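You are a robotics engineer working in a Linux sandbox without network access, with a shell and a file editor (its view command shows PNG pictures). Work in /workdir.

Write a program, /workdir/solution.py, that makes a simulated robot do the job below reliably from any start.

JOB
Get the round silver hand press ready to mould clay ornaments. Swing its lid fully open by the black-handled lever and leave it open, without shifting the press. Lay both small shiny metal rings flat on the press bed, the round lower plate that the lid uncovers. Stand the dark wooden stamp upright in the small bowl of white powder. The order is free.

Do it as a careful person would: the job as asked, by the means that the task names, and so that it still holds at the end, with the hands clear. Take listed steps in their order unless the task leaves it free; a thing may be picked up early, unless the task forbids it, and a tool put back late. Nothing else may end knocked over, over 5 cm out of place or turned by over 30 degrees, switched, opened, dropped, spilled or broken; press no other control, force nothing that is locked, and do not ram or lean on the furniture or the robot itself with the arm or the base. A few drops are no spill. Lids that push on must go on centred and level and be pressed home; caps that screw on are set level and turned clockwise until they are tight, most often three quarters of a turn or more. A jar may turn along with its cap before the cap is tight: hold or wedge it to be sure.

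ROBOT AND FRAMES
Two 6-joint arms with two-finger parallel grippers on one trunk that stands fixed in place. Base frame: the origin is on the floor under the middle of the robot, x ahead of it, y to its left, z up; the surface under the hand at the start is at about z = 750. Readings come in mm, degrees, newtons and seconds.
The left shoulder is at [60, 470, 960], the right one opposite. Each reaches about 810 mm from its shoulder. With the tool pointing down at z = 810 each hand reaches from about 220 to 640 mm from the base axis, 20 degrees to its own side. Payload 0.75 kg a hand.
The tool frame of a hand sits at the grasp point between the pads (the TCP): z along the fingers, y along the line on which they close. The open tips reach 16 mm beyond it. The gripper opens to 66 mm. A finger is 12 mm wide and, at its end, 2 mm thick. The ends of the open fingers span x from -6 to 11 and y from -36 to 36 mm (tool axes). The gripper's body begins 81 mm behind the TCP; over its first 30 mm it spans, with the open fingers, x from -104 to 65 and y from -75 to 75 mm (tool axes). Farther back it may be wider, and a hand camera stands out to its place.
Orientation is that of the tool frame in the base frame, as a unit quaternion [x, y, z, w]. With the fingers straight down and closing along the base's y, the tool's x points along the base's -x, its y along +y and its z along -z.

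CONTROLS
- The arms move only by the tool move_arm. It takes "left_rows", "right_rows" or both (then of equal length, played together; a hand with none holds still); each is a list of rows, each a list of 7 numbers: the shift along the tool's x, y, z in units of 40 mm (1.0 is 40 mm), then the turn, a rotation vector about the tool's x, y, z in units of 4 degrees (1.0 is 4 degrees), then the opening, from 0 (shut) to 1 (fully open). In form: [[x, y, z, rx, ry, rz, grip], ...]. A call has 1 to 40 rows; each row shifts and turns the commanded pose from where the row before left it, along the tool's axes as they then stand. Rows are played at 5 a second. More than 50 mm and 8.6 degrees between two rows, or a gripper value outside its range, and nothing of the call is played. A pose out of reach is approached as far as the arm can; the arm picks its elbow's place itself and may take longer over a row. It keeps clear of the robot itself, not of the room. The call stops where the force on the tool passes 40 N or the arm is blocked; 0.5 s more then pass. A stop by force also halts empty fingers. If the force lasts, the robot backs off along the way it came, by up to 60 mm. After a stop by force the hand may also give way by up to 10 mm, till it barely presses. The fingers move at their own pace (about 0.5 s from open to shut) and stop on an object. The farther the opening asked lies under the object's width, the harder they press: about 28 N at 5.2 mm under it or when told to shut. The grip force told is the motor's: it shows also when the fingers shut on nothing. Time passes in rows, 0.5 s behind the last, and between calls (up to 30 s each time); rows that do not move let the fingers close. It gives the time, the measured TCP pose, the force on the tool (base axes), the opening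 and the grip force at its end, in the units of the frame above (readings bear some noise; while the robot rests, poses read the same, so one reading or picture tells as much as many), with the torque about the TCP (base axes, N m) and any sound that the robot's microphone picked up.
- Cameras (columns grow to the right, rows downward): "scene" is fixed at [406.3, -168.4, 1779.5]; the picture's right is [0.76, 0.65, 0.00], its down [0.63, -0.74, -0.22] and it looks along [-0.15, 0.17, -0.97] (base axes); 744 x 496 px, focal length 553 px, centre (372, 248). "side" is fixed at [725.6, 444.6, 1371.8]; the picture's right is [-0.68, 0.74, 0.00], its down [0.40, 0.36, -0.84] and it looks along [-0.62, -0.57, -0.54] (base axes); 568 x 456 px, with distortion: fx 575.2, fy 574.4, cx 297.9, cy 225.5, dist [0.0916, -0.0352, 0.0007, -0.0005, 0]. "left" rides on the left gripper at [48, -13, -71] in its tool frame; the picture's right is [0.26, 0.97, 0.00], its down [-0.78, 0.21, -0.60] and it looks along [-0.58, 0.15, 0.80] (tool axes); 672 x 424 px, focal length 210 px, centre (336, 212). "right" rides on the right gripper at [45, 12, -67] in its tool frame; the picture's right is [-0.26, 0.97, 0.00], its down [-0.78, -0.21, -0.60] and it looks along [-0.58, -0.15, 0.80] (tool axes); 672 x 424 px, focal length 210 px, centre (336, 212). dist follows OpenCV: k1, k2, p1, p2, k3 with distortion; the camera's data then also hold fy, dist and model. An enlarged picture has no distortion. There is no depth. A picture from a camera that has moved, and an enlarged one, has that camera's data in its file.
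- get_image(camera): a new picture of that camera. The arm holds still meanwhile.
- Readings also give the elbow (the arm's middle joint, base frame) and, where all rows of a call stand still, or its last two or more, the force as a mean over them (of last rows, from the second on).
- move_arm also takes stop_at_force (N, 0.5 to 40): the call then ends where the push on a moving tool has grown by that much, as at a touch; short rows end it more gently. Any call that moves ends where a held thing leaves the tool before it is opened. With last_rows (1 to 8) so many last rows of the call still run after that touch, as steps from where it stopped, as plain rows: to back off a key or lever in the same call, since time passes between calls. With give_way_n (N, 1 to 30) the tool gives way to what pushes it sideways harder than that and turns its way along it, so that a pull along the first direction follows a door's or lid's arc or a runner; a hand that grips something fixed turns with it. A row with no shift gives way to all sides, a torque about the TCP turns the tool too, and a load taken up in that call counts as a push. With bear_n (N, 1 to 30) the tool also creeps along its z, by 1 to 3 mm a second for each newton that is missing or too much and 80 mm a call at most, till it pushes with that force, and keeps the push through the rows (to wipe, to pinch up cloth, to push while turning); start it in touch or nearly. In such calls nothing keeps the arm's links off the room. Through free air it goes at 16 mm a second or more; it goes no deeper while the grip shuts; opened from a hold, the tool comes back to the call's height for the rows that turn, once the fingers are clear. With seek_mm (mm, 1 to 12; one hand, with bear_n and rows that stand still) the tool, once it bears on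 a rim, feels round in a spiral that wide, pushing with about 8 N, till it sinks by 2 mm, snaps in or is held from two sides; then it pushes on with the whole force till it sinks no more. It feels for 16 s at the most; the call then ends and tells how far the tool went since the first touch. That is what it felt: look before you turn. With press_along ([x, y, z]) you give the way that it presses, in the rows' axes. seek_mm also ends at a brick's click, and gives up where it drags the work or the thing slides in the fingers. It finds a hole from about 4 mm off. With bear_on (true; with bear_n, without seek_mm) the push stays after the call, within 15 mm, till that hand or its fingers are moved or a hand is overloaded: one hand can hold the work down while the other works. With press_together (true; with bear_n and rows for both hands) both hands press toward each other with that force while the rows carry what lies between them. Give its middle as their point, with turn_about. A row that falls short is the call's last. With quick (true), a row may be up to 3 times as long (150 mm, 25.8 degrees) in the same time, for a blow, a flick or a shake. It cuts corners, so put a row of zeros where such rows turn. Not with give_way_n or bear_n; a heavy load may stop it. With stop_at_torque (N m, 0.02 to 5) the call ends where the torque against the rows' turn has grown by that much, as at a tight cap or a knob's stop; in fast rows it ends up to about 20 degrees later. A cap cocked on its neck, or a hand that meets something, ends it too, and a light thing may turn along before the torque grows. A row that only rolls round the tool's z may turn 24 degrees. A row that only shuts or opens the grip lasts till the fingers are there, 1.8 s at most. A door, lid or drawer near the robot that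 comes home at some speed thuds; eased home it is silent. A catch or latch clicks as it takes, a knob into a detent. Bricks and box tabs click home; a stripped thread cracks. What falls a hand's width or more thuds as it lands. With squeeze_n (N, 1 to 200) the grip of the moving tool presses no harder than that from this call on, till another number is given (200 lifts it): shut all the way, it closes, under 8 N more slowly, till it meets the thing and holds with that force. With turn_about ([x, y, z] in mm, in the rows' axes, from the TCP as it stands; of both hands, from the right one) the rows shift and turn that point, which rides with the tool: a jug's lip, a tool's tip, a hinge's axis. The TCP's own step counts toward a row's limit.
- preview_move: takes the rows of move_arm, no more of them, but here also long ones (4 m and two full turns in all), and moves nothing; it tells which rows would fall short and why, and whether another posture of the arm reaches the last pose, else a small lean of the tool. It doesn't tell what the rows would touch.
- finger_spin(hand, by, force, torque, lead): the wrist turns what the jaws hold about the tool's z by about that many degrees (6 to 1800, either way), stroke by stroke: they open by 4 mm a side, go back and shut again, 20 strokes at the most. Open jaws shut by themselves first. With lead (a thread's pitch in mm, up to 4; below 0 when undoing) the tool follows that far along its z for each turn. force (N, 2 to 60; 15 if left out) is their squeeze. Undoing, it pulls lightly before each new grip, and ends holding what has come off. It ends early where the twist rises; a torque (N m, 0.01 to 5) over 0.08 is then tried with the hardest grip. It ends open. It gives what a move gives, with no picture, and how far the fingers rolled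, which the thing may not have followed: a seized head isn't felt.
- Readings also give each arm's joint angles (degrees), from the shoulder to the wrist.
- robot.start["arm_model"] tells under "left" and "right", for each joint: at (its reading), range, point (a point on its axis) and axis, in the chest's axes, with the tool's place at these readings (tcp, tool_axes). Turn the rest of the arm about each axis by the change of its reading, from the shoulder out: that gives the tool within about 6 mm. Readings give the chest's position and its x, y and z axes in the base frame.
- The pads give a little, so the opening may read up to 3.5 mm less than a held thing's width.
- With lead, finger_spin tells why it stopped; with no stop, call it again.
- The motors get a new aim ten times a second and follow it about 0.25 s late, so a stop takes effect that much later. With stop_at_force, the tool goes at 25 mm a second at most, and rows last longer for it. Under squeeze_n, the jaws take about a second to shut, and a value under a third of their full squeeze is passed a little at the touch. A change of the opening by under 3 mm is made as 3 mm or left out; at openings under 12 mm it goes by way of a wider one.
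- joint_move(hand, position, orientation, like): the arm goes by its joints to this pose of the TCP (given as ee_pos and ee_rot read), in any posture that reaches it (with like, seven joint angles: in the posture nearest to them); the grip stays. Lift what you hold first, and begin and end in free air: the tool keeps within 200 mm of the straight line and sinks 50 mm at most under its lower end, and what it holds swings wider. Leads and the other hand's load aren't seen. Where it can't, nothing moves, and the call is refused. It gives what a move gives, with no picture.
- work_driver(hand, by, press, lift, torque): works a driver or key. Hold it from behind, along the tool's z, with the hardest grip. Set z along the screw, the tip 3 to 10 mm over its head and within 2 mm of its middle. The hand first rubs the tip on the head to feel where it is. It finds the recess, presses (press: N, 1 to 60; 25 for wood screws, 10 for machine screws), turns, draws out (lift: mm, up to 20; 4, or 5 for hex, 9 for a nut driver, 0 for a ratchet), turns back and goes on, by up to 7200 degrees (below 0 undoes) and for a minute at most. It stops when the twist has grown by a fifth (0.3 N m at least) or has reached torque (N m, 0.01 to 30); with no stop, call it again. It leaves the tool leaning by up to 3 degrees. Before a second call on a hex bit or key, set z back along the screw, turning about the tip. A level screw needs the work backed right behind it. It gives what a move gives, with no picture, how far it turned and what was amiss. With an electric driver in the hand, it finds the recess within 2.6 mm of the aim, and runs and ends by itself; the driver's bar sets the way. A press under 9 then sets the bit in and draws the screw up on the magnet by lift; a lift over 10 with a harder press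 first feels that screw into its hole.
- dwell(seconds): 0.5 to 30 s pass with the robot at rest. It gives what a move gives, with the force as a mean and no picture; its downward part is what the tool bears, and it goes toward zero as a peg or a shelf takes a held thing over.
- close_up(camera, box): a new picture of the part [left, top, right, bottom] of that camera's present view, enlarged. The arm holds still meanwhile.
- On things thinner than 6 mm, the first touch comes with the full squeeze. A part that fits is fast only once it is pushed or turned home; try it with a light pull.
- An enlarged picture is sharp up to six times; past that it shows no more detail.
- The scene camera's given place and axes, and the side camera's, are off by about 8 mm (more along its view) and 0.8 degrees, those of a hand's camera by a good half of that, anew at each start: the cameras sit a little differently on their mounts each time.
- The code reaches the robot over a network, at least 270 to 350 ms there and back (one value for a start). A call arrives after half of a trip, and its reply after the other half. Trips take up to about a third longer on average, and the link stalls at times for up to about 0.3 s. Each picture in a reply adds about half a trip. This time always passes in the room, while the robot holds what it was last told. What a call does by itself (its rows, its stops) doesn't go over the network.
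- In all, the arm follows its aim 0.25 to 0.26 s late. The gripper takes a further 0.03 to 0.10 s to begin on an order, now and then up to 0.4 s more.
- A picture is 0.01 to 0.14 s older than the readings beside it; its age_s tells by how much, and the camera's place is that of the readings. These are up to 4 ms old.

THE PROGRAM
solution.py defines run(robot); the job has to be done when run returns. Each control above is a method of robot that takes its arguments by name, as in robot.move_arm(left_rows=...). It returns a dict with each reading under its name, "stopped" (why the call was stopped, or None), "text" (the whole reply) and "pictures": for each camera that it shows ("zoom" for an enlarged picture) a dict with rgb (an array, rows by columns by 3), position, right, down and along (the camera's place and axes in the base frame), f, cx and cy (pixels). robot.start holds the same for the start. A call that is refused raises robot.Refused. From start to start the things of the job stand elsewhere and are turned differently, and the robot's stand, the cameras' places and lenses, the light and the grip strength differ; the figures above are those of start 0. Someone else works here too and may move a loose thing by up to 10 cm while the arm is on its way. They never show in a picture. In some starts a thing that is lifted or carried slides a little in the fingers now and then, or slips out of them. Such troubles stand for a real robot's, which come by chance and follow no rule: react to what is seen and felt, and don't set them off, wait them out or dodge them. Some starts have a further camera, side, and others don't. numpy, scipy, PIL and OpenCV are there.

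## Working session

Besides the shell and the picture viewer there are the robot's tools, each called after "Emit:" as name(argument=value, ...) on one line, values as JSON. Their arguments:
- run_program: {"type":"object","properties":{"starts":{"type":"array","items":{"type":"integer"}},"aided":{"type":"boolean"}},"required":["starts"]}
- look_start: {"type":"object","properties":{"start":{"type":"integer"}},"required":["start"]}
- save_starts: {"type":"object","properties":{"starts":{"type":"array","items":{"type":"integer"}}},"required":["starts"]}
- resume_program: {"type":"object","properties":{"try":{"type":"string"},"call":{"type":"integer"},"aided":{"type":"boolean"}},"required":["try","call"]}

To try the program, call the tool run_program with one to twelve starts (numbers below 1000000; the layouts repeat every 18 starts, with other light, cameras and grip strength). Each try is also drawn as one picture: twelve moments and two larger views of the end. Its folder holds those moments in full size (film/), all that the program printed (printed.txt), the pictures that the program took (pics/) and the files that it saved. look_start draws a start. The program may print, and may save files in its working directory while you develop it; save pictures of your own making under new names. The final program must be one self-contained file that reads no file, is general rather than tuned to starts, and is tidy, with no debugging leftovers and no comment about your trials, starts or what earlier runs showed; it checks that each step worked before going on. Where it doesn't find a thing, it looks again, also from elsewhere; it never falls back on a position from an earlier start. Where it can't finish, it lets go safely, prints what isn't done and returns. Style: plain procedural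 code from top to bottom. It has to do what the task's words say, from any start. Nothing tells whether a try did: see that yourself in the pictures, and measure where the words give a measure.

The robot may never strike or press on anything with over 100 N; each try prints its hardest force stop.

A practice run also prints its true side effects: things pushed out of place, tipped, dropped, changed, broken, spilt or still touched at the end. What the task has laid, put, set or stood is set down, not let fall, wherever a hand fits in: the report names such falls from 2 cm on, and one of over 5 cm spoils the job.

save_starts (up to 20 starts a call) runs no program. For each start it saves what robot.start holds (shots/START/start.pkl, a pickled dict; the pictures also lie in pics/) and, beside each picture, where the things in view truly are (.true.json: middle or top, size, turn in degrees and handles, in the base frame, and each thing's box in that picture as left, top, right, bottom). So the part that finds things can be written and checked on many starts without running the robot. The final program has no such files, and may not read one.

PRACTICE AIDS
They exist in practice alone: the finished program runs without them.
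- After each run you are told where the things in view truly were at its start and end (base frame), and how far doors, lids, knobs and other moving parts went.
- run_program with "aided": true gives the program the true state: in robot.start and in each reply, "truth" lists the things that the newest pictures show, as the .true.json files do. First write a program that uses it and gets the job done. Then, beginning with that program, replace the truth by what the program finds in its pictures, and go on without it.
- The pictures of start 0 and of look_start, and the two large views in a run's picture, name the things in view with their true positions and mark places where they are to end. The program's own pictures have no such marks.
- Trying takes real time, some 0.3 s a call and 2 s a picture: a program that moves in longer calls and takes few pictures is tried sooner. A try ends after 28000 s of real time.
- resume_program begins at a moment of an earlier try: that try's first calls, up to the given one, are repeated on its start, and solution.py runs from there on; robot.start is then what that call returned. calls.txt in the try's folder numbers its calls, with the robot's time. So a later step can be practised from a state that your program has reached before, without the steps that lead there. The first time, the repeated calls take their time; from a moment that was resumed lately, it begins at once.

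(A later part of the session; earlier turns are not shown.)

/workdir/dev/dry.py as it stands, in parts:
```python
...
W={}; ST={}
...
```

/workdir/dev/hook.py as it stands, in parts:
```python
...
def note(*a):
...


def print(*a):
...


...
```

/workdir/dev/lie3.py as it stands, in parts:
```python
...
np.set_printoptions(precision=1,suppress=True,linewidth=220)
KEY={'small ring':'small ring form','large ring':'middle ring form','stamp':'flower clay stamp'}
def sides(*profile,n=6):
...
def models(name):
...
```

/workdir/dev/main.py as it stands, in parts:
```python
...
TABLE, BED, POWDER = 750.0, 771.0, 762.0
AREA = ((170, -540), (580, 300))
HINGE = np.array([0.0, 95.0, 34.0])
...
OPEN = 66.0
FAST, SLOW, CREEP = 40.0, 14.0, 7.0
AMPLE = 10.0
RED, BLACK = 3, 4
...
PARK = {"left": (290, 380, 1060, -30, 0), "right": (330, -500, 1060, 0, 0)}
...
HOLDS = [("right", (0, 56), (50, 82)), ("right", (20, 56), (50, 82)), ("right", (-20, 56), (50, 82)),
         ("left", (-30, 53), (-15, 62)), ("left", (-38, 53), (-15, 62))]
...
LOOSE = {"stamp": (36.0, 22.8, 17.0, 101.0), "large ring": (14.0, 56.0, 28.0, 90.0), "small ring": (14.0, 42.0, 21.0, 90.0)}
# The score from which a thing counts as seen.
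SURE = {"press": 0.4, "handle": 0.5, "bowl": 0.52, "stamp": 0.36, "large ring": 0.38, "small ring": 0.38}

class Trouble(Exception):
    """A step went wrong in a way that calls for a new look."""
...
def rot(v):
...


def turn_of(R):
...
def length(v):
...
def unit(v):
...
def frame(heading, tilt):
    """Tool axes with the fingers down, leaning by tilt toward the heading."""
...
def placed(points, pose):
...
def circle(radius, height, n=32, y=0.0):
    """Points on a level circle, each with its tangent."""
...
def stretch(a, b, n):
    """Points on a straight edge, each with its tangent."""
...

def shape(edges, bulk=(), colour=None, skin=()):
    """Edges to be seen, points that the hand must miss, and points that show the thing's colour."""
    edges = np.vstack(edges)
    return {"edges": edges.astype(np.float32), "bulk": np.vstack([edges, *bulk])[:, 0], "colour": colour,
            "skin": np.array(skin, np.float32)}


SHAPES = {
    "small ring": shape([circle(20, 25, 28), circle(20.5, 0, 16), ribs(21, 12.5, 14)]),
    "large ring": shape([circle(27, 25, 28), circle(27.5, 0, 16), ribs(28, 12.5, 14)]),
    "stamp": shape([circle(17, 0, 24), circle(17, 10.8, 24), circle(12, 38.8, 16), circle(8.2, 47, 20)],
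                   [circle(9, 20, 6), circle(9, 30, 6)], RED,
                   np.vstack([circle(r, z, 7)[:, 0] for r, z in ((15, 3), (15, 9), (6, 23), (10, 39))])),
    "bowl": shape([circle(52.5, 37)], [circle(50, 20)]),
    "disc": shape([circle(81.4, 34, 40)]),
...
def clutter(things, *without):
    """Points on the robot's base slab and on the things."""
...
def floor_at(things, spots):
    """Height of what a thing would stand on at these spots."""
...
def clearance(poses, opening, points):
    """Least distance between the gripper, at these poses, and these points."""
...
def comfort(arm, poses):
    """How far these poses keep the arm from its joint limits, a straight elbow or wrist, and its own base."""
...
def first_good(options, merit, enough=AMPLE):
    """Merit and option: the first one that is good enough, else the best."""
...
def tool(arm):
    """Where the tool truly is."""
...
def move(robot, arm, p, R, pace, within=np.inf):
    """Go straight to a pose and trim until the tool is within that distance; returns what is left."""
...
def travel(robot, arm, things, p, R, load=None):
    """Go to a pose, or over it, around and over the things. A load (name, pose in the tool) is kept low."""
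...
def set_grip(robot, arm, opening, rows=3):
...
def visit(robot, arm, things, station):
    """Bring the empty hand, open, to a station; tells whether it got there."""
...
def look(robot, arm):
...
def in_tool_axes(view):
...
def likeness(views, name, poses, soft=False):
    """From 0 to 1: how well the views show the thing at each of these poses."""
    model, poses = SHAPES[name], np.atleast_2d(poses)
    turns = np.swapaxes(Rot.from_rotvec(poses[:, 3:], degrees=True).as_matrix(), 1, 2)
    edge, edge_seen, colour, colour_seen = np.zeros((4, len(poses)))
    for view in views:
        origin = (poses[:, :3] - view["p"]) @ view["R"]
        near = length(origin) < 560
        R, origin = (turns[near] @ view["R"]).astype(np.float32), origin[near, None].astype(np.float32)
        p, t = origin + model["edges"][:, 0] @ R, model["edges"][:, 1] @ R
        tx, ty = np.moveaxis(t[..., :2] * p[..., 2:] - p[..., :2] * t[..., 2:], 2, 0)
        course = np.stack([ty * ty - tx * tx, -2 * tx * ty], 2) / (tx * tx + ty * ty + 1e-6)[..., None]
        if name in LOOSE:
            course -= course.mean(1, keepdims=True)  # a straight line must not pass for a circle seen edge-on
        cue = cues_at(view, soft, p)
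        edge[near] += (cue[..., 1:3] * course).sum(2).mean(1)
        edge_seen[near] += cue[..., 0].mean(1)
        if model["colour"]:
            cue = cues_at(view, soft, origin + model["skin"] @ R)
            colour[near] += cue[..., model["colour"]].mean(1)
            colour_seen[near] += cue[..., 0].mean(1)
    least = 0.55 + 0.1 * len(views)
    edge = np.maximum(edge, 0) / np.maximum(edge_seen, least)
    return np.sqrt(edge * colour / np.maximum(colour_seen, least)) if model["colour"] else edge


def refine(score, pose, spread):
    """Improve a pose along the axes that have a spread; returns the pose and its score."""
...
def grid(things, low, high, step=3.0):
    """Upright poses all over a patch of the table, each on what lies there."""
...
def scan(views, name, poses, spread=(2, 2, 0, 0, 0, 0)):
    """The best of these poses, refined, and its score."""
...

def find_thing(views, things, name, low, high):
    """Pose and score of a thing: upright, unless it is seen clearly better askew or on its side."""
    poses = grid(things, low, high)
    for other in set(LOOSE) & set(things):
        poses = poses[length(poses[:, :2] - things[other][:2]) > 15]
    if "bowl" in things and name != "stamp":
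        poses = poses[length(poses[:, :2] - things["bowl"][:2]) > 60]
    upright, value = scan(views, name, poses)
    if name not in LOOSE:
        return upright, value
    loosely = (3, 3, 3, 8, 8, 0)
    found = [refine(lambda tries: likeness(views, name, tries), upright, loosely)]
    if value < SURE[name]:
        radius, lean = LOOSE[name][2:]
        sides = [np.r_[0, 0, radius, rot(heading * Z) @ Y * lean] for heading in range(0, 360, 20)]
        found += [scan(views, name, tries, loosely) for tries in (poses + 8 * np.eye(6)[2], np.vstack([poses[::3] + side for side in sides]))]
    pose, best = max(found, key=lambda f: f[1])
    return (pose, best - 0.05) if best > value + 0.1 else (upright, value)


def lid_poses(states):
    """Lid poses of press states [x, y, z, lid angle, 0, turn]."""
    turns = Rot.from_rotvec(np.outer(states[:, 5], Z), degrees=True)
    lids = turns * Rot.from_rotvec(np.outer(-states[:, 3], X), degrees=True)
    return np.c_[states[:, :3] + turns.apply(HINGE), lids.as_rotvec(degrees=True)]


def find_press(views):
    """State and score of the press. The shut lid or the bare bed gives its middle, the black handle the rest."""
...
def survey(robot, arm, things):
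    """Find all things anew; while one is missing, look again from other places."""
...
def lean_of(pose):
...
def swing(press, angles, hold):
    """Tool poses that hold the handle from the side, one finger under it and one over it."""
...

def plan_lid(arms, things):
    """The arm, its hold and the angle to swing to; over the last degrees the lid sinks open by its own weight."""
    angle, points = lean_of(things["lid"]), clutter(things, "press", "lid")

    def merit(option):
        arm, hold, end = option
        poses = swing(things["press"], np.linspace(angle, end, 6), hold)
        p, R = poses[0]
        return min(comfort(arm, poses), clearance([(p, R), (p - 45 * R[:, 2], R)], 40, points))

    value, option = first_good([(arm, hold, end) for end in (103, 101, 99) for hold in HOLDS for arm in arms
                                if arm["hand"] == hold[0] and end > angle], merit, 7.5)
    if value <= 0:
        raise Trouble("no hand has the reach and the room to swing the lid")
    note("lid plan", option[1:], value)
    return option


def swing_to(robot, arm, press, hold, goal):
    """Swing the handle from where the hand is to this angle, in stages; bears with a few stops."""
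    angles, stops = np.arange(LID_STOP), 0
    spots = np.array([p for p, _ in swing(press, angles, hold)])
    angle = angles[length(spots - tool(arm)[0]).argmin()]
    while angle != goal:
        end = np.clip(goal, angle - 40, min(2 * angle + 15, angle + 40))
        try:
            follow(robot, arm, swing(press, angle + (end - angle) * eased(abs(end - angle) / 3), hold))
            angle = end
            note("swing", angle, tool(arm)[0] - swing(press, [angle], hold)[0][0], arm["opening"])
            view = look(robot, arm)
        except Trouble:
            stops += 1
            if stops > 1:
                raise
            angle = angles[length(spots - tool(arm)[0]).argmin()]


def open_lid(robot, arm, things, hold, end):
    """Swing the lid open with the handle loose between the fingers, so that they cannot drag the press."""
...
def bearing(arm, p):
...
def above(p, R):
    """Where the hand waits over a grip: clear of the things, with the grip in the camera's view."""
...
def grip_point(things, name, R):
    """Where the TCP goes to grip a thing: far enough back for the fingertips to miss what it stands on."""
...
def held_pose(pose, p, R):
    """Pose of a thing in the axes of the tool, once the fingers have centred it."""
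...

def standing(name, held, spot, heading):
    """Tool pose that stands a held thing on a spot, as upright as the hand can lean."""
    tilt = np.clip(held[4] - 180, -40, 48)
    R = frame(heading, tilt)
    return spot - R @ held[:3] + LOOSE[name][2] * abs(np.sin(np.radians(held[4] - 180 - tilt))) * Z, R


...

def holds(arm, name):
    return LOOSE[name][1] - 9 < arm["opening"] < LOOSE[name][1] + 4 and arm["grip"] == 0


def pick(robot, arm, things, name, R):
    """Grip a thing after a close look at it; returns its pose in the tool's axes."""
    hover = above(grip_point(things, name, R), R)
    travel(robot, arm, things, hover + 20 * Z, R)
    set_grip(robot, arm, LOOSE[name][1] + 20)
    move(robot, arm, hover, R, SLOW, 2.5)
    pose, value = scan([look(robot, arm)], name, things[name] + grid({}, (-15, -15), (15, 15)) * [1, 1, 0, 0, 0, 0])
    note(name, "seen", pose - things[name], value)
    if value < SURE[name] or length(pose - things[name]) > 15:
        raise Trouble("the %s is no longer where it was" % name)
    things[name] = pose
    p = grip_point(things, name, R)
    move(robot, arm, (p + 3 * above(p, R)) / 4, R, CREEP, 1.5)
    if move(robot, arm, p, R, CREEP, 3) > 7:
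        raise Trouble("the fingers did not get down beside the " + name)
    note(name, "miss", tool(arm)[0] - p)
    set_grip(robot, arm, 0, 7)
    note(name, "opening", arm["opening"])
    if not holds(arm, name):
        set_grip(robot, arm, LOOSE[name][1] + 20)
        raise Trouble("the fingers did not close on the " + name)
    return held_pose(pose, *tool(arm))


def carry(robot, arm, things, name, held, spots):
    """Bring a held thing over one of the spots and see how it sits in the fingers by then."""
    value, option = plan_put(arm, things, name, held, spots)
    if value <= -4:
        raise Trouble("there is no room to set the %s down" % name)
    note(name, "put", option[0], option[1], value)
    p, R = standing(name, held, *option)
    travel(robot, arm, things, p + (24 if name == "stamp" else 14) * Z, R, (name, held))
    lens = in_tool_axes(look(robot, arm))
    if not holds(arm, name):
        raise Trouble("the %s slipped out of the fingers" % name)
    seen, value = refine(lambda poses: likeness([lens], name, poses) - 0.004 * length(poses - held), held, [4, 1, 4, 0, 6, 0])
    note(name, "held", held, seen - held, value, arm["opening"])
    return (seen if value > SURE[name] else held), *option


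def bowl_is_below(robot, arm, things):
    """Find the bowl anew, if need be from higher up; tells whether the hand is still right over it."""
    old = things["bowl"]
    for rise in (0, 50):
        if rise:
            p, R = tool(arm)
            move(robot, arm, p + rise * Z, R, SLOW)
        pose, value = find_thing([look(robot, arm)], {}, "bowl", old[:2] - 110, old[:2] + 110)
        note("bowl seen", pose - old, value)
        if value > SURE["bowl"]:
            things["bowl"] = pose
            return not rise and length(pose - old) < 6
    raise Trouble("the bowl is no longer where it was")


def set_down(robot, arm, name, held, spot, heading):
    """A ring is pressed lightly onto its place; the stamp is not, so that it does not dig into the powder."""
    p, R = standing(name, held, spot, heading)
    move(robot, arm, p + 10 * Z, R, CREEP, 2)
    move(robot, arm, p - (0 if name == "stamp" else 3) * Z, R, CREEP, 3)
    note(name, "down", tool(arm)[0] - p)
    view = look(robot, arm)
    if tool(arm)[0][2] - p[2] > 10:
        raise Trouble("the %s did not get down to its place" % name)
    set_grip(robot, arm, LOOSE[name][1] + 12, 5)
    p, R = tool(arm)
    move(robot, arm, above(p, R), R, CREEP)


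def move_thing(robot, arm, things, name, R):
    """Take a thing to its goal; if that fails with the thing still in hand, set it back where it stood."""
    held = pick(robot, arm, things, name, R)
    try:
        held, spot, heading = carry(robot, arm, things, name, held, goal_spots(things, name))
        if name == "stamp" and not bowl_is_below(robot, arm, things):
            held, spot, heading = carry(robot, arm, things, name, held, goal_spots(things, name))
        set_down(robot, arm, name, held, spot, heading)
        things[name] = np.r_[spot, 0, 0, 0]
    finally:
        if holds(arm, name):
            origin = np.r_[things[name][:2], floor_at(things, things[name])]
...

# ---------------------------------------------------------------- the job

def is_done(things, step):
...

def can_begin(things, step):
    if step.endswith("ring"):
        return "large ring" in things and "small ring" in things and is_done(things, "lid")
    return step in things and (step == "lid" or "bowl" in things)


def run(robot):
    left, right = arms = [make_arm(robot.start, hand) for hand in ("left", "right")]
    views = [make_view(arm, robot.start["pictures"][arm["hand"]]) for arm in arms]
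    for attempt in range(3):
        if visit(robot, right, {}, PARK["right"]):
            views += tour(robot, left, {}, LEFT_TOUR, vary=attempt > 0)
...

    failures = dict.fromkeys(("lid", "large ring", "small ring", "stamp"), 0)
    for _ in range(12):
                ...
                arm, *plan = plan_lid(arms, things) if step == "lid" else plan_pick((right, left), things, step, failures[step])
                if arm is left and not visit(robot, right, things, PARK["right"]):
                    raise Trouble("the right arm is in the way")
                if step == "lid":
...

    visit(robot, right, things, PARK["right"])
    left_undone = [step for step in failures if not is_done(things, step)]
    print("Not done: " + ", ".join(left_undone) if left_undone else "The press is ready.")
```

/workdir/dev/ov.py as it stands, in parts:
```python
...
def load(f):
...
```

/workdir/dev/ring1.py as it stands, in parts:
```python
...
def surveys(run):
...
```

```bash
cd /workdir; awk '/STAGED drop at/{f++} f>1' runs/014_start222/notes.txt | grep -E "PRINT|small" | sed 's/flower clay //; s/ ring form//g; s/  */ /g' | cut -c1-140 | head -24; echo; awk '/STAGED drop at/{f++} f>0' runs/014_start223/notes.txt | grep -E "PRINT|large" | sed 's/flower clay //; s/ ring form//g; s/  */ /g' | cut -c1-140 | head -16; echo; awk '/did not close/{f++} f>0' runs/014_start225/notes.txt | grep -E "PRINT|stamp" | sed 's/flower clay //; s/ ring form//g; s/  */ /g' | cut -c1-140 | head -24
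```

```text
PRINT small ring: STAGED drop
 pic 41 right small ([324.0, 77.0, 771.0], 90)
 small ring [337.1 82.3 774.6 54.8 -71.5 0. ] 0.42
STEP small ring
small ring plan right 5.85 -142.56 -35.00
small ring seen [-0.8 0.6 0. 0. 0. 0. ] 0.37
PRINT small ring: the small ring is no longer where it was
 small ring [337.2 82. 774.4 53.8 -71.9 0. ] 0.43
PRINT stamp: STAGED topple
 small ring [337.3 81.9 774.9 54.8 -71.9 0. ] 0.43
 small ring [337.3 82. 774.8 54.7 -71.7 0. ] 0.44
 small ring [337.7 81.9 774.6 52.3 -73.2 0. ] 0.48
STEP small ring
small ring plan left 7.89 -142.70 -35.00
small ring seen [-0. 1.3 0. 0. 0. 0. ] 0.38
small ring miss [ 0.5 -1.2 2. ]
small ring opening 39.90
small ring put [427.5 37.4 771. ] -24.64 10.00
 pic 68 left small ([428.0, 34.0, 809.0], 8)
small ring held [ 10.4 0. 8. 0. 235.6 0. ] [-4.2 1.5 3.4 0. -6.9 0. ] 0.43 39.90
small ring down [ 2.7 -3.8 6.6]
 pic 69 left small ([424.0, 33.0, 786.0], 7)
 pic 70 right small ([422.0, 35.0, 783.0], 0)
 small ring [424.9 32.5 771. 0. 0. 0. ] 0.51

PRINT large ring: STAGED drop
 large ring [358.5 -78.4 763.7 21.8 -19.3 0. ] 0.42
STEP large ring
large ring plan right 1.88 48.46 20.00
large ring seen [0.6 0.5 0. 0. 0. 0. ] 0.64
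large ring miss [ 0.2 0.1 -0.4]
large ring opening 54.50
large ring put [383.2 -43.1 771. ] -22.12 7
large ring held [ 0.1 0. 13.9 0. 171.2 0. ] [-2.2 -0.2 1.8 0. -8. 0. ] 0.70 54.50
large ring down [ 1.7 0.4 -1. ]
 large ring [383.6 -43.8 771. 0. 0. 0. ] 0.49
PRINT small ring: STAGED drop
 large ring [383.7 -42.5 771. 0. 0. 0. ] 0.46
 large ring [383.5 -42.9 771. 0. 0. 0. ] 0.48
 large ring [383.2 -41.9 771. 0. 0. 0. ] 0.55
PRINT stamp: STAGED topple

PRINT stamp: the fingers did not close on the stamp
 pic 153 right stamp ([480.0, -133.0, 764.0], 101)
 stamp [ 505.3 -125.9 766. 44.8 -86.9 0. ] 0.48
 stamp [ 505.6 -127. 765. 41.7 -87.1 0. ] 0.48
 stamp [ 507.6 -127.5 761.2 39.1 -84.9 0. ] 0.49
STEP stamp
stamp plan right 3.19 27.24 35.00
stamp seen [1.4 0.8 0. 0. 0. 0. ] 0.65
stamp miss [0.4 1.2 0.9]
stamp opening 21.10
stamp put [ 303.6 -369. 762. ] 22.52 10.00
 pic 166 right stamp ([293.0, -373.0, 814.0], 26)
stamp held [-28.6 0. 28.7 0. 117.6 0. ] [ 0.4 0.1 -1.1 0. -0.1 0. ] 0.63 21.10
stamp down [ 1.6 -0.7 -0.3]
 pic 168 right stamp ([296.0, -373.0, 788.0], 26)
 pic 169 right stamp ([305.0, -371.0, 786.0], 1)
 stamp [ 307.8 -373.2 762. 0. 0. 0. ] 0.62
 stamp [ 306.7 -372.4 762. 0. 0. 0. ] 0.58
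 pic 180 right stamp ([305.0, -371.0, 786.0], 0)
 stamp [ 306.9 -373.2 762. 0. 0. 0. ] 0.57
 stamp [ 307.4 -372.6 762. 0. 0. 0. ] 0.61
 pic 189 right stamp ([305.0, -371.0, 785.0], 0)
 stamp [ 307.4 -372.7 762. 0. 0. 0. ] 0.59
 pic 192 right stamp ([305.0, -371.0, 785.0], 1)
```

```bash
cd /workdir; cat > dev/lie4.py <<'EOF'
from lie3 import *
from ring1 import surveys
import glob,os
runs=sorted(os.path.basename(r) for r in glob.glob('/workdir/runs/013_*'))[int(sys.argv[1])::2]
for run in runs:
  S=list(surveys(run))
  for k in (0,len(S)-1):
    idx,views,T=S[k]
    state,_=find_press(views); things={'press':state*[1,1,1,0,0,1]}; g=state[:2]-T['press bed']['top'][:2]
    things['bowl']=find_thing(views,things,'bowl',*AREA)[0]
    poses=grid(things,(200,-540),AREA[1]); out=[]
    for name,use in (('stamp',('old','cs2')),('small ring',('old','cs2'))):
        c=np.array(T[KEY[name]]['centre'][:2])+g; d=length(poses[:,:2]-c); ok=d>25
        if name!='stamp': ok&=length(poses[:,:2]-things['bowl'][:2])>60
        for m in use:
            SHAPES['x']=models(name)[m]
            p1,v1=scan(views,'x',poses[d<12]); p0,v0=scan(views,'x',poses[ok])
            out.append('%s %s %.2f/%.2f e%.0f'%(name[:2],m,v1,v0,length(p1[:2]-c)))
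    print(run[-3:],k,' | '.join(out),flush=True)
    for v in views: v.pop('maps',None)
EOF
cd dev; (OMP_NUM_THREADS=1 python lie4.py 0 > o0.txt 2>&1 & OMP_NUM_THREADS=1 python lie4.py 1 > o1.txt 2>&1; wait); cat o0.txt o1.txt
```

```text
203 0 st old 0.63/0.18 e3 | st cs2 0.59/0.21 e3 | sm old 0.52/0.32 e1 | sm cs2 0.51/0.33 e2
203 5 st old 0.69/0.22 e5 | st cs2 0.70/0.24 e5 | sm old 0.50/0.28 e0 | sm cs2 0.44/0.28 e2
208 0 st old 0.57/0.20 e2 | st cs2 0.58/0.18 e1 | sm old 0.56/0.31 e1 | sm cs2 0.55/0.31 e2
208 4 st old 0.67/0.21 e2 | st cs2 0.66/0.16 e2 | sm old 0.55/0.30 e2 | sm cs2 0.48/0.29 e2
210 0 st old 0.65/0.18 e2 | st cs2 0.65/0.21 e2 | sm old 0.52/0.28 e1 | sm cs2 0.48/0.31 e2
210 5 st old 0.66/0.16 e7 | st cs2 0.64/0.20 e6 | sm old 0.52/0.30 e3 | sm cs2 0.46/0.29 e3
212 0 st old 0.63/0.18 e2 | st cs2 0.64/0.19 e2 | sm old 0.54/0.27 e2 | sm cs2 0.49/0.28 e1
212 4 st old 0.66/0.17 e4 | st cs2 0.67/0.20 e4 | sm old 0.49/0.27 e0 | sm cs2 0.46/0.27 e1
214 0 st old 0.63/0.13 e1 | st cs2 0.63/0.11 e1 | sm old 0.53/0.28 e2 | sm cs2 0.51/0.29 e2
214 4 st old 0.59/0.27 e5 | st cs2 0.67/0.28 e5 | sm old 0.45/0.31 e2 | sm cs2 0.39/0.29 e2
216 0 st old 0.58/0.22 e2 | st cs2 0.57/0.23 e1 | sm old 0.54/0.35 e1 | sm cs2 0.52/0.39 e1
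216 4 st old 0.64/0.18 e3 | st cs2 0.61/0.18 e3 | sm old 0.52/0.30 e3 | sm cs2 0.47/0.29 e2
204 0 st old 0.64/0.18 e2 | st cs2 0.69/0.21 e3 | sm old 0.51/0.27 e3 | sm cs2 0.49/0.28 e3
204 5 st old 0.58/0.29 e2 | st cs2 0.63/0.29 e2 | sm old 0.49/0.28 e2 | sm cs2 0.45/0.26 e1
209 0 st old 0.59/0.17 e3 | st cs2 0.61/0.18 e3 | sm old 0.58/0.28 e1 | sm cs2 0.52/0.27 e1
209 4 st old 0.67/0.20 e4 | st cs2 0.66/0.25 e3 | sm old 0.43/0.31 e0 | sm cs2 0.38/0.30 e1
211 0 st old 0.59/0.12 e7 | st cs2 0.65/0.13 e7 | sm old 0.49/0.28 e3 | sm cs2 0.48/0.28 e2
211 5 st old 0.54/0.23 e7 | st cs2 0.63/0.28 e7 | sm old 0.47/0.29 e1 | sm cs2 0.40/0.28 e0
213 0 st old 0.61/0.24 e1 | st cs2 0.58/0.24 e1 | sm old 0.47/0.31 e1 | sm cs2 0.48/0.33 e1
213 5 st old 0.60/0.17 e3 | st cs2 0.65/0.18 e3 | sm old 0.43/0.33 e2 | sm cs2 0.38/0.32 e2
215 0 st old 0.63/0.18 e5 | st cs2 0.68/0.22 e5 | sm old 0.51/0.26 e2 | sm cs2 0.47/0.27 e2
215 5 st old 0.65/0.16 e6 | st cs2 0.68/0.20 e5 | sm old 0.47/0.30 e2 | sm cs2 0.42/0.29 e2
rt3 0 st old 0.58/0.16 e2 | st cs2 0.60/0.20 e2 | sm old 0.54/0.30 e1 | sm cs2 0.53/0.32 e2
rt3 4 st old 0.45/0.18 e3 | st cs2 0.52/0.24 e7 | sm old 0.53/0.32 e3 | sm cs2 0.47/0.31 e2
```

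```bash
cd /workdir; cp dev/main.py dev/main_v4.py; python - <<'EOF'
s = open('dev/main.py').read()
def rep(a, b):
    global s
    assert s.count(a) == 1, (s.count(a), a)
    s = s.replace(a, b)
def between(a, b, new):
    global s
    i = s.index(a); j = s.index(b, i)
    s = s[:i] + new + s[j:]

rep('AREA = ((170, -540), (580, 300))', 'AREA = ((195, -540), (580, 300))')
rep('"stamp": 0.36, "large ring": 0.38, "small ring": 0.38}', '"stamp": 0.42, "large ring": 0.35, "small ring": 0.35}')
rep('''def shape(edges, bulk=()''', '''def flanks(*profile):
    """Points on the outline of a round thing as seen along y, from the (radius, height) corners of its profile."""
    return np.vstack([stretch([side * r0, 0, z0], [side * r1, 0, z1], 2 + round(np.hypot(r1 - r0, z1 - z0) / 3))[1:-1]
                      for side in (-1, 1) for (r0, z0), (r1, z1) in zip(profile, profile[1:])])


def shape(edges, bulk=()''')
between('    "stamp": shape(', '    "bowl": shape(', '''    "stamp": shape([circle(17, 2, 20), circle(17, 10.8, 20)[10:], circle(8.2, 47, 12),
                    flanks((17, 2), (17, 11), (7, 17), (11.5, 38), (8, 47))], [circle(17, 0, 12), circle(11.5, 38, 12)], RED,
                   np.vstack([circle(r, z, 7)[:, 0] for r, z in ((13, 8), (8, 13), (5, 25), (8, 39))])),
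''')
rep('''        R, origin = (turns[near] @ view["R"]).astype(np.float32), origin[near, None].astype(np.float32)
''', '''        R, origin = (turns[near] @ view["R"]).astype(np.float32), origin[near, None].astype(np.float32)
        if name in LOOSE:
            R[:, 0] = unit(np.cross(origin[:, 0], R[:, 2]))  # a round thing shows the same side to every camera
            R[:, 1] = np.cross(R[:, 2], R[:, 0])
''')
between('def find_thing(', 'def lid_poses(', '''def find_thing(views, things, name, low, high):
    """Pose and score of a thing: upright, unless it is seen clearly better askew or on its side."""
    poses = grid(things, low, high)
    for other in set(LOOSE) & set(things):
        poses = poses[length(poses[:, :2] - things[other][:2]) > 25]
    if "bowl" in things and name != "stamp":
        poses = poses[length(poses[:, :2] - things["bowl"][:2]) > 60]
    upright, value = scan(views, name, poses)
    if name not in LOOSE:
        return upright, value
    plain = value > SURE[name] + 0.07
    if plain:
        poses = poses[length(poses[:, :2] - upright[:2]) < 40]
    radius, lean = LOOSE[name][2:]
    headings = range(0, 360, 20) if name == "stamp" else range(90, 270, 20)
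    lying = np.vstack([poses[::3] + np.r_[0, 0, radius, rot(heading * Z) @ Y * lean] for heading in headings])
    pose, best = max((scan(views, name, tries, (3, 3, 3, 8, 8, 0)) for tries in (poses + [0, 0, 8, 0, 0, 0], lying)),
                     key=lambda f: f[1])
    return (pose, best) if best > value + (0.1 if plain else 0.04) else (upright, value)


''')
between('def plan_lid(', 'def swing_to(', '''def freshness(tried, arm, R):
    """Halves for each like grip that was tried before."""
    return 0.5 ** sum(other is arm and length(turn_of(R.T @ axes)) < 15 for other, axes in tried)


def plan_lid(arms, things, tried):
    """The arm, its hold and the angle to swing to; over the last degrees the lid sinks open by its own weight."""
    angle, points = lean_of(things["lid"]), clutter(things, "press", "lid")

    def merit(option):
        arm, hold, end = option
        poses = swing(things["press"], np.linspace(angle, end, 6), hold)
        p, R = poses[0]
        return min(comfort(arm, poses), clearance([(p, R), (p - 45 * R[:, 2], R)], 40, points), AMPLE) * freshness(tried, arm, R)

    value, option = first_good([(arm, hold, end) for end in (103, 101, 99) for hold in HOLDS for arm in arms
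                                if arm["hand"] == hold[0] and end > angle], merit, 7.5)
    if value <= 0:
        raise Trouble("no hand has the reach and the room to swing the lid")
    note("lid plan", option[1:], value)
    tried.append((option[0], swing(things["press"], [angle], option[1])[0][1]))
    return option


''')
between('def standing(', 'def holds(', '''def resting(name, held, spot, heading):
    """Tool pose that sets a held thing on a spot: as upright as the hand can lean or, if that won't do, on its side."""
    angle, (radius, lean) = held[4] - 180, LOOSE[name][2:]
    tilt = np.clip(angle, -40, 48)
    if abs(angle - tilt) > 36:
        tilt = angle - np.sign(angle) * lean
    R = frame(heading, tilt)
    return spot - R @ held[:3] + radius * abs(np.sin(np.radians(angle - tilt))) * Z, R


def goal_spots(things, name):
    """Where a thing may end, each spot with the most that it is worth. The first ring is best at the back."""
    if name == "stamp":
        return [(np.r_[things["bowl"][:2], POWDER], AMPLE)]
    taken = [things[other] for other in LOOSE if other != name and other in things and things[other][2] > BED - 5]
    spots = [(np.r_[things["press"][:2], BED] + radius * rot(turn * Z)[:, 0], AMPLE if taken or abs(turn) < 60 else 7)
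             for radius in ((27, 38) if name == "large ring" else (35, 44)) for turn in (0, 180, -45, 45, 135, -135, -90, 90)]
    return [(spot, worth) for spot, worth in spots if all(length(spot[:2] - pose[:2]) > 58 for pose in taken)]


def free_spots(things, name):
    """Bare spots between the arms, where a thing can be set aside and gripped anew."""
    spots = grid({}, (270, -260), (350, 60), 40)[:, :3]
    spots = spots[cdist(spots[:, :2], clutter(things, name)[:, :2]).min(1) > 60]
    return [(spot, AMPLE) for spot in spots[np.argsort(length(spots[:, :2] - [310, -100]))[:6]]]


def plan_put(arm, things, name, held, spots):
    """Merit, and the spot, heading and worth, for setting a held thing down. Its top is best toward the shoulder."""
    points, upright = clutter(things, name, "press"), (74 - abs(held[4] - 184)) / 2

    def merit(option):
        spot, heading, worth = option
        p, R = resting(name, held, spot, heading)
        poses = [(p, R), (above(p, R), R)]
        room = clearance(poses, LOOSE[name][1] + 12, points)
        return min(room, comfort(arm, poses), worth, max(upright, 3) if spot[2] == TABLE else upright) if room > 0 else -99

    return first_good([(spot, bearing(arm, spot) + turn + 180 * (held[4] < 104), worth) for spot, worth in spots
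                       for turn in (0, -25, 25, -50, 50, -75, 75)], merit)


def plan_pick(arms, things, name, tried):
    """The arm, the tool axes and the spots for a grip that brings the thing to its goal, or else aside."""
    pose, points, opening = things[name], clutter(things, name), min(LOOSE[name][1] + 20, OPEN)
    axis = rot(pose[3:])[:, 2]
    if lean_of(pose) < 20:
        options = [(arm, frame(bearing(arm, pose) + turn, tilt)) for tilt in (12, 22, 2, 30, 37) for arm in arms
                   for turn in (0, -20, 20, -40, 40, -60, 60, -80, 80)]
    else:
        options = [(arm, frame(np.degrees(np.arctan2(axis[1], axis[0])) + turn, tilt)) for turn in (0, 180)
                   for tilt in (-35, 35, -20, 20, 0) for arm in arms]

    def merit(option):
        arm, R = option
        p = grip_point(things, name, R)
        poses, held = [(p, R), (above(p, R), R)], held_pose(pose, p, R)
        value = min(clearance(poses, opening, points), comfort(arm, poses), (116 - abs(held[4] - 180)) / 2)
        if value <= 0:
            return value
        key = arm["hand"], round(held[4])
        if key not in puts:
            puts[key] = plan_put(arm, things, name, held, spots)[0]
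        return min(value, puts[key], AMPLE) * freshness(tried, arm, R)

    for spots in (goal_spots(things, name), free_spots(things, name)):
        puts = {}
        value, option = first_good(options, merit)
        if value > 0.2:
            note(name, "plan", option[0]["hand"], value, np.degrees(np.arctan2(-option[1][0, 1], option[1][1, 1])), np.degrees(np.arcsin(-option[1][2, 0])), spots[0][0])
            tried.append(option)
            return *option, spots
    raise Trouble("no hand has the reach and the room to move the " + name)


''')
rep('''    if value < SURE[name] or length(pose - things[name]) > 15:''', '''    if value < SURE[name] - 0.04 or length(pose - things[name]) > 15:''')
between('def carry(', '# ---------------------------------------------------------------- the job', '''def bowl_is_below(robot, arm, things):
    """Find the bowl anew, if need be from higher up; tells whether the hand is still right over it."""
    old = things["bowl"]
    for rise in (0, 50):
        if rise:
            p, R = tool(arm)
            move(robot, arm, p + rise * Z, R, SLOW)
        pose, value = find_thing([look(robot, arm)], {}, "bowl", old[:2] - 110, old[:2] + 110)
        note("bowl seen", pose - old, value)
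        if value > SURE["bowl"]:
            things["bowl"] = pose
            return not rise and length(pose - old) < 6
    raise Trouble("the bowl is no longer where it was")


def carry(robot, arm, things, name, held, spots):
    """Bring a held thing over one of the spots, see how it sits in the fingers, and give the pose that sets it down."""
    for _ in range(2):
        value, option = plan_put(arm, things, name, held, spots)
        if value <= -3:
            raise Trouble("there is no room to set the %s down" % name)
        spot, heading, _ = option
        note(name, "put", spot, heading, value)
        p, R = resting(name, held, spot, heading)
        travel(robot, arm, things, p + (34 if spot[2] == POWDER else 14) * Z, R, (name, held))
        if spot[2] != POWDER or bowl_is_below(robot, arm, things):
            break
        spots = goal_spots(things, name)
    lens = in_tool_axes(look(robot, arm))
    if not holds(arm, name):
        raise Trouble("the %s slipped out of the fingers" % name)
    seen, value = refine(lambda poses: likeness([lens], name, poses) - 0.004 * length(poses - held), held, [4, 1, 4, 0, 6, 0])
    note(name, "held", held, seen - held, value, arm["opening"])
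    return resting(name, seen if value > SURE[name] else held, spot, heading)


def set_down(robot, arm, name, p, R):
    """A ring is pressed lightly onto its place; the stamp is not, so that it does not dig into the powder."""
    move(robot, arm, p + 10 * Z, R, CREEP, 2)
    move(robot, arm, p - (0 if name == "stamp" else 3) * Z, R, CREEP, 3)
    note(name, "down", tool(arm)[0] - p)
    view = look(robot, arm)
    if tool(arm)[0][2] - p[2] > 10:
        raise Trouble("the %s did not get down to its place" % name)
    set_grip(robot, arm, LOOSE[name][1] + 12, 5)
    p, R = tool(arm)
    move(robot, arm, above(p, R), R, CREEP)


def move_thing(robot, arm, things, name, R, spots):
    """Take a thing to one of the spots. Failing that, set it aside; failing that, lower it where the hand is."""
    held = pick(robot, arm, things, name, R)
    for spots in (spots, free_spots(things, name)):
        try:
            return set_down(robot, arm, name, *carry(robot, arm, things, name, held, spots))
        except (Trouble, robot.Refused) as trouble:
            if not holds(arm, name):
                raise
            print("%s: %s" % (name, trouble))
    p, R = tool(arm)
    body = p + placed(SHAPES[name]["bulk"], held) @ R.T
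    try:
        move(robot, arm, p - (body[:, 2] - floor_at(things, body)).min() * Z, R, CREEP)
    finally:
        set_grip(robot, arm, LOOSE[name][1] + 12, 5)


''')
between('def can_begin(', 'def run(robot)', '''def is_due(things, step):
    """Whether a step can and must be done now. A ring on the bed is moved again if it leaves the other no room."""
    if step.endswith("ring"):
        other = "small ring" if step == "large ring" else "large ring"
        if step not in things or other not in things or not is_done(things, "lid"):
            return False
        if is_done(things, step):
            return not is_done(things, other) and not goal_spots(things, other)
        return bool(goal_spots(things, step)) or not is_done(things, other)
    return step in things and (step == "lid" or "bowl" in things) and not is_done(things, step)


''')
between('    failures = dict.fromkeys', '    visit(robot, right, things, PARK["right"])\n    left_undone', '''    tried = {step: [] for step in ("lid", "large ring", "small ring", "stamp")}
    turns = dict.fromkeys(tried, 0)
    for _ in range(14):
        if all(is_done(things, step) for step in tried):
            break
        steps = [step for step in tried if is_due(things, step)]
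        if steps:
            step, arm = min(steps, key=lambda step: turns[step] // 2), right
            turns[step] += 1
            note("STEP", step)
            try:
                arm, *plan = plan_lid(arms, things, tried[step]) if step == "lid" else plan_pick((right, left), things, step, tried[step])
                if arm is left and not visit(robot, right, things, PARK["right"]):
                    raise Trouble("the right arm is in the way")
                if step == "lid":
                    open_lid(robot, arm, things, *plan)
                else:
                    move_thing(robot, arm, things, step, *plan)
            except (Trouble, robot.Refused) as trouble:
                print("%s: %s" % (step, trouble))
            if arm is left:
                visit(robot, left, things, PARK["left"])
        things = survey(robot, right, things)

''')
rep("left_undone = [step for step in failures if", "left_undone = [step for step in tried if")
open('dev/main.py','w').write(s)
EOF
cat dev/dry.py; cat dev/st3.py | head -40
```

```text
import sys,pickle,time,os
os.chdir('/workdir'); sys.path.insert(0,'/workdir/dev')
import main
from main import *
from tab import truth
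np.set_printoptions(precision=0, suppress=True, linewidth=200)
S=pickle.load(open('shots/0/start.pkl','rb'))
class Robot:
    class Refused(Exception): pass
W={}; ST={}
def follow(robot,arm,poses,learn=0):
    path=solve(arm,poses,arm['q']); low,high=arm['range'].T
    if path is None or (path<low+2).any() or (path>high-2).any(): raise Trouble('reach %s'%(None if path is None else (path.min(0),path.max(0)),))
    assert len(poses)<=36
    ST['rows']+=len(poses)+6
    ST['e']=min(ST['e'],path[:,2].min()); ST['j2']=max(ST['j2'],path[:,1].max())
    ST['dq']=max(ST['dq'],abs(np.diff(np.vstack([arm['q'],path]),axis=0)).max())
    if os.environ.get('DQ') and abs(np.diff(np.vstack([arm['q'],path]),axis=0)).max()>10.5: print('     dq',arm['hand'],arm['q'],path[-1],'minpitch',abs(path[:,4]).min().round(),abs(np.diff(np.vstack([arm['q'],path]),axis=0)).max(0))
    c=clearance(poses,arm['opening'],clutter(W,*ST['skip']))
    ST['c']=min(ST['c'],c); ST['z']=max(ST['z'],max(p[2] for p,R in poses) if arm['grip']==0 else 0)
    arm['q']=arm['aim']=path[-1]
def set_grip(robot,arm,o,rows=3):
    arm['grip']=min(o,66); arm['opening']=arm['grip'] or LOOSE[ST['name']][1]-1
main.follow=follow; main.set_grip=set_grip; main.look=lambda r,a:{'arm':a}
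main.refine=lambda score,pose,spread:(pose,1.0)
main.scan=lambda views,name,poses,spread=0:(W[name],1.0)
main.find_thing=lambda views,things,name,a,b:(W[name],1.0)
N=[]; main.likeness=lambda *a:np.ones(15); main.in_tool_axes=lambda v:v
main.note=lambda *a: N.append(' '.join('%.0f'%x if isinstance(x,float) else str(x) for x in a)) if (a[0]=='lid plan' or len(a)>1 and isinstance(a[1],str) and a[1] in('plan','put')) else None
def layout(i):
    T=truth(i); g=lambda n,z=750:np.r_[(T[n].get('centre') or T[n].get('top'))[:2],z,0,0,0.]
    w={'press':g('press bed'),'large ring':g('middle ring form'),'small ring':g('small ring form'),'stamp':g('flower clay stamp'),'bowl':g('chalk powder bowl') if 'chalk powder bowl' in T else np.array([380,-330,750,0,0,0.])}
    w['lid']=lid_pose(w['press'],0); return w
def fresh(name,skip): ST.update(rows=0,e=180,j2=-99,c=99,dq=0,z=0,name=name,skip=skip); N.clear()
def play(w,steps=('lid','large ring','small ring','stamp'),quiet=False):
    W.clear(); W.update(w); r=Robot(); bad=0
    left,right=arms=[make_arm(S,h) for h in('left','right')]
    fresh('',())
    visit(r,right,{},PARK['right']); visit(r,left,{},PARK['left'])
    for step in steps:
        fresh('',()); 
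        for st in SURVEY+[(*(W["press"][:2] - [170, 90]), 960, 55, 45)]: visit(r,right,W,st)
        sv=dict(ST)
        fresh(step,(step,'press') if step!='lid' else ('lid',)); t=time.time(); arm=left; msg=''
        try:
            arm,*R=plan_lid(arms,W) if step=='lid' else plan_pick((right,left),W,step,0)
            if arm is left: visit(r,right,W,PARK['right'])
            open_lid(r,arm,W,*R) if step=='lid' else move_thing(r,arm,W,step,*R)
        except Trouble as e: msg='!!!! '+str(e); bad+=1
        if step!='lid': ST['skip']=(step,'press')
        else: ST['skip']=()
        if arm is left: visit(r,left,W,PARK['left'])
        if not quiet or msg: print('  %-10s'%step,' | '.join(n.replace(step,'') for n in N),'|| e %.0f j2 %.0f dq %.0f c %.0f z %.0f rows %d cpu %.1f; survey c %.0f dq %.0f'%(ST['e'],ST['j2'],ST['dq'],ST['c'],ST['z'],ST['rows'],time.time()-t,sv['c'],sv['dq']),msg)
    return bad
if __name__=='__main__':
    for i in map(int,sys.argv[1:]):
        print(i); play(layout(i))
from ring1 import *
src=open('st2.py').read(); exec(src[src.index('def grad'):src.index("pickle.dump(V")])
V=[x for x in pickle.load(open('stampviews.pkl','rb')) if x[2]['opening']<25 or x[3]['centre'][2]<775]
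P=np.array([[8.3,47],[11.6,38.8],[7.2,16.8],[17,11],[17,0.]]); FR=[180,110,70,100,80]
Gs=[grad(x[2]) for x in V]; X0=[]
for run,i,v,t,p,R in V:
    x0=np.r_[t['centre'][:2],t['centre'][2]-23.5]; X0.append(scan([v],'stamp',np.r_[x0,0,0,0]+grid({},(-12,-12),(12,12))*[1,1,0,0,0,0])[0][:3])
for it in range(2):
    for k,(run,i,v,t,p,R) in enumerate(V):
        X0[k],_=search(lambda x:np.array([sum(circ(v,Gs[k],q,*P[j],FR[j]) for j in (0,3,4)) for q in x]),X0[k],[1,1,1 if v['opening']<25 else .02],200,2)
    for j in range(5):
        dr,dz=np.meshgrid(np.arange(-1.5,1.6,.1)*(j<3),np.arange(-3,3.1,.2)*(j not in(0,4)))
        m=sum(circ(x[2],G,q,P[j,0]+dr,P[j,1]+dz,FR[j]) for x,G,q in zip(V,Gs,X0))/len(V); k=m.argmax(); P[j]+=dr.flat[k],dz.flat[k]; print(it,j,P[j],m.max().round(2))
skin=SHAPES['stamp']['skin']
cands={'old':SHAPES['stamp'],
 'new':shape([circle(17,0,16),circle(*P[3],16),circle(*P[1],12),circle(*P[0],14)],(),RED,skin),
 'neck':shape([circle(17,0,16),circle(*P[3],16),circle(*P[2],8),circle(*P[1],12),circle(*P[0],14)],(),RED,skin),
 'fine':shape([circle(17,0,28),circle(*P[3],28),circle(*P[1],16),circle(*P[0],24)],(),RED,skin)}
for run,i,v,t,p,R in V+[None]*0:
    if v['opening']>25: continue
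    k=[j for j,x in enumerate(V) if x[2] is v][0]; held=held_pose(np.r_[X0[k],0,0,0],p,R); lens=in_tool_axes(v); out=[]
    for n,sh in cands.items():
        SHAPES['x']=sh; seen,val=refine(lambda q:likeness([lens],'x',q),held+[1,0,1,0,2,0],[4,1,4,0,6,0]); out.append('%s %s %.2f'%(n,(seen-held)[[0,2,4]],val))
    print(run,i,t['tilt'],' | '.join(out))
```

```bash
cd /workdir/dev; python - <<'EOF'
s=open('dry.py').read()
s=s.replace("arm,*R=plan_lid(arms,W) if step=='lid' else plan_pick((right,left),W,step,0)","arm,*R=plan_lid(arms,W,[]) if step=='lid' else plan_pick((right,left),W,step,[])")
s=s.replace("""def set_grip(robot,arm,o,rows=3):
""","""def set_grip(robot,arm,o,rows=3):
    name=ST['name']
    if name in LOOSE:
        p,R=tool(arm)
        if o==0: ST['held']=held_pose(W[name],p,R)
        elif arm['grip']==0:
            h=ST['held']; ax=R@rot(h[3:])[:,2]; foot=p+R@h[:3]; lean=np.degrees(np.arccos(ax[2]))
            if lean<40: W[name]=np.r_[foot[:2],floor_at(W,foot),0,0,0]
            else: W[name]=np.r_[foot,unit(np.cross(Z,ax))*lean]
""")
s=s.replace("np.ones(15)","np.ones(17)")
open('dry.py','w').write(s)
EOF
(OMP_NUM_THREADS=1 python dry.py 0 1 2 3 4 5 6 7 8 > o0.txt 2>&1 & OMP_NUM_THREADS=1 python dry.py 9 10 11 12 13 14 15 16 17 > o1.txt 2>&1; wait); cat o0.txt o1.txt | sed 's/||.*cpu/cpu/; s/; survey.*dq [0-9]*//; s/  */ /g' | grep -v "^ lid" | cut -c1-110 | awk '/^[0-9]/{printf "\n%s",$0;next}{printf " ;%s",$0}' | sed 's/large ring/L/g; s/small ring/S/g; s/plan //g; s/\[[^]]*\] | put//g'
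```

```text
0 ; L left 10 -130 12  [437. 40. 771.] -49 10 cpu 0.6  ; S left 10 -102 12  [375. 40. 771.] -29 10 cpu 0.3  ; stamp right 10 -2 12  [ 317. -297. 762.] 34 10 cpu 0.1 
1 ; L left 10 -144 12  [437. 90. 771.] -45 10 cpu 0.8  ; S right 10 151 22  [379. 59. 771.] 59 10 cpu 0.4  ; stamp right 10 61 12  [ 419. -257. 762.] 31 10 cpu 0.1 
2 ; L left 10 -129 12  [437. 90. 771.] -45 10 cpu 0.8  ; S left 10 -146 12  [375. 90. 771.] -25 10 cpu 0.4  ; stamp right 10 48 12  [ 316. -291. 762.] 35 10 cpu 0.1 
3 ; L right 10 13 22  [479. -29. 771.] 46 10 cpu 0.6  ; S right 10 63 22  [416. -10. 771.] 27 10 cpu 0.2  ; stamp right 10 46 12  [ 395. -379. 762.] 15 10 cpu 0.1 
4 ; L right 10 123 22  [429. 21. 771.] 53 10 cpu 0.6  ; S left 10 -65 12  [385. 65. 771.] -26 10 cpu 0.4  ; stamp right 10 37 12  [ 381. -382. 762.] 15 10 cpu 0.1 
5 ; L right 10 82 12  [429. -29. 771.] 50 10 cpu 0.2  ; S left 8 -25 2  [379. 21. 771.] -55 10 cpu 0.9  ; stamp right 10 -3 12  [ 385. -392. 762.] 13 10 cpu 0.1 
6 ; L right 10 7 30  [479. 21. 771.] 50 10 cpu 1.8  ; S left 10 -61 12  [435. 65. 771.] -22 10 cpu 0.3  ; stamp right 10 31 12  [ 385. -362. 762.] 18 10 cpu 0.1 
7 ; L right 10 139 22  [437. -10. 771.] 51 10 cpu 0.3  ; S right 10 61 12  [375. -10. 771.] 31 10 cpu 0.1  ; stamp right 10 44 12  [ 379. -338. 762.] 22 10 cpu 0.1 
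8 ; L left 10 -68 12  [437. 90. 771.] -45 10 cpu 0.8  ; S left 10 -99 12  [375. 90. 771.] -25 10 cpu 0.3  ; stamp right 10 51 12  [ 416. -300. 762.] 26 10 cpu 0.1 
9 ; L right 8 139 22  [437. -10. 771.] 51 10 cpu 0.8  ; S right 10 61 12  [375. -10. 771.] 31 10 cpu 0.1  ; stamp right 10 43 12  [ 301. -371. 762.] -3 10 cpu 0.1 
10 ; L right 7 13 30  [433. 63. 771.] 55 7 cpu 3.3  ; S left 10 -63 12  [485. 115. 771.] 10 10 cpu 0.6  ; stamp right 10 62 12  [ 435. -333. 762.] 20 10 cpu 0.2 
11 ; L right 10 100 22  [429. 21. 771.] 53 10 cpu 0.6  ; S left 10 -149 22  [366. 40. 771.] -55 10 cpu 0.5  ; stamp right 10 42 12  [ 381. -344. 762.] 21 10 cpu 0.1 
12 ; L left 10 -65 12  [479. 59. 771.] -44 10 cpu 0.9  ; S left 10 -57 12  [416. 40. 771.] -0 10 cpu 0.3  ; stamp right 10 46 12  [ 366. -291. 762.] 30 10 cpu 0.1 
13 ; L right 10 95 12  [429. -29. 771.] 50 10 cpu 0.2  ; S left 10 -146 12  [385. 15. 771.] -29 10 cpu 0.7  ; stamp right 10 -32 12  [ 380. -330. 762.] 24 10 cpu 0.2 
14 ; L left 10 -64 12  [487. 90. 771.] -42 10 cpu 0.8  ; S left 10 -55 12  [425. 90. 771.] -21 10 cpu 0.2  ; stamp right 10 56 12  [ 384. -248. 762.] 34 10 cpu 0.1 
15 ; L right 10 80 22  [429. 21. 771.] 53 10 cpu 0.6  ; S left 10 -128 12  [385. 65. 771.] -26 10 cpu 0.4  ; stamp right 10 -2 12  [ 353. -255. 762.] 36 10 cpu 0.1 
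16 ; L right 10 83 12  [429. -29. 771.] 50 10 cpu 0.2  ; S right 10 150 12  [366. -10. 771.] 6 10 cpu 0.2  ; stamp right 10 47 12  [ 394. -391. 762.] 13 10 cpu 0.1 
17 ; L right 10 -2 22  [479. -29. 771.] 46 10 cpu 0.6  ; S right 10 65 22  [416. -10. 771.] 27 10 cpu 0.3  ; stamp right 10 -24 12  [ 441. -247. 762.] 30 10 cpu 0.1 
```

```bash
cd /workdir/dev; cat > st4.py <<'EOF'
import sys,pickle,glob,re; sys.path.insert(0,'/workdir/dev')
import main, main_v4
from main import *
np.set_printoptions(precision=1,suppress=True,linewidth=220)
for run in sorted(glob.glob('/workdir/runs/013_*'))+['/workdir/runs/014_start225']:
    lines=open(run+'/notes.txt').read().split('\n'); L=pickle.load(open(run+'/log.pkl','rb'))
    for k,l in enumerate(lines):
        if l.startswith('stamp held'):
            held=np.array(re.findall(r'\[([^]]*)\]',l)[0].split(),float); i=int(lines[k-1].split()[1]); v,T,(p,R)=L[i]; t=T['flower clay stamp']; out=[]
            for M in (main_v4,main):
                v.pop('maps',None); lens=M.in_tool_axes(v)
                for d in ([0,0,0,0,0,0],[3,0,5,0,-10,0]):
                    h=held+d; seen,val=M.refine(lambda q:M.likeness([lens],'stamp',q)-0.004*length(q-h),h,[4,1,4,0,6,0])
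                    out.append('%s %.2f'%((seen-held)[[0,2,4]],val))
            print(run[-3:],t['tilt'],' | '.join(out))
EOF
python st4.py
```

```text
203 0 [-1.3 -0.2 -1. ] 0.66 | [-1.6 -1.2 -3.4] 0.64 | [-0.9  0.1  0.5] 0.72 | [-0.7 -0.9 -1. ] 0.68
204 3 [-1.8  0.  -3.4] 0.72 | [-2.3 -1.6 -6.3] 0.71 | [-1.   0.9 -0.8] 0.74 | [-1.2  0.5 -2.2] 0.71
208 1 [ 0.2  0.6 -0.3] 0.70 | [-0.5 -1.9 -4.6] 0.67 | [ 0.3 -0.  -1.3] 0.71 | [-0.  -0.4 -2.7] 0.68
209 1 [-1.2  4.   1.7] 0.70 | [-1.5  3.7  0.5] 0.67 | [-0.8  1.  -0.1] 0.72 | [-1.3  0.4 -2.1] 0.67
210 0 [-0.7  0.5 -1.4] 0.73 | [-0.7  0.2 -1.7] 0.69 | [-0.3  0.4 -0.2] 0.73 | [-0.6  1.1 -0.3] 0.70
211 1 [-1.8  1.9 -2.3] 0.65 | [-1.9  2.2 -2.1] 0.63 | [-1.3  0.8 -2.3] 0.75 | [-1.2  0.8 -2.2] 0.72
212 1 [-0.9  0.6 -1.4] 0.74 | [-1.   1.  -1.3] 0.71 | [ 0.1  0.4 -0.1] 0.74 | [-0.5 -1.1 -3.3] 0.70
213 1 [-2.4  2.  -1.7] 0.71 | [-2.4  1.2 -2.7] 0.68 | [-1.6  1.8 -0.5] 0.74 | [-1.7  1.9 -0.7] 0.70
214 0 [-1.9  2.1 -1.1] 0.68 | [-2.2  1.6 -2.3] 0.65 | [-1.1  2.9  1.2] 0.72 | [-1.1  2.8  1.1] 0.69
215 3 [-1.9  1.  -3.3] 0.67 | [-1.9  1.3 -3.4] 0.63 | [-1.5  2.5 -1.2] 0.66 | [-1.8  3.4 -0.8] 0.63
216 1 [-1.   0.2 -0.8] 0.71 | [-1.5 -0.3 -2.5] 0.67 | [0.1 0.3 1.2] 0.72 | [0.  1.2 1.8] 0.67
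rt3 1 [-0.8  1.  -2.3] 0.60 | [-0.9  0.6 -3.4] 0.58 | [0.4 1.4 0.3] 0.63 | [0.3 1.6 0.3] 0.59
225 26 [-1.  -1.  -1.9] 0.63 | [-0.9 -1.1 -1.7] 0.59 | [-4.4 -3.4 -7. ] 0.62 | [-5.6 -2.7 -8.9] 0.61
```

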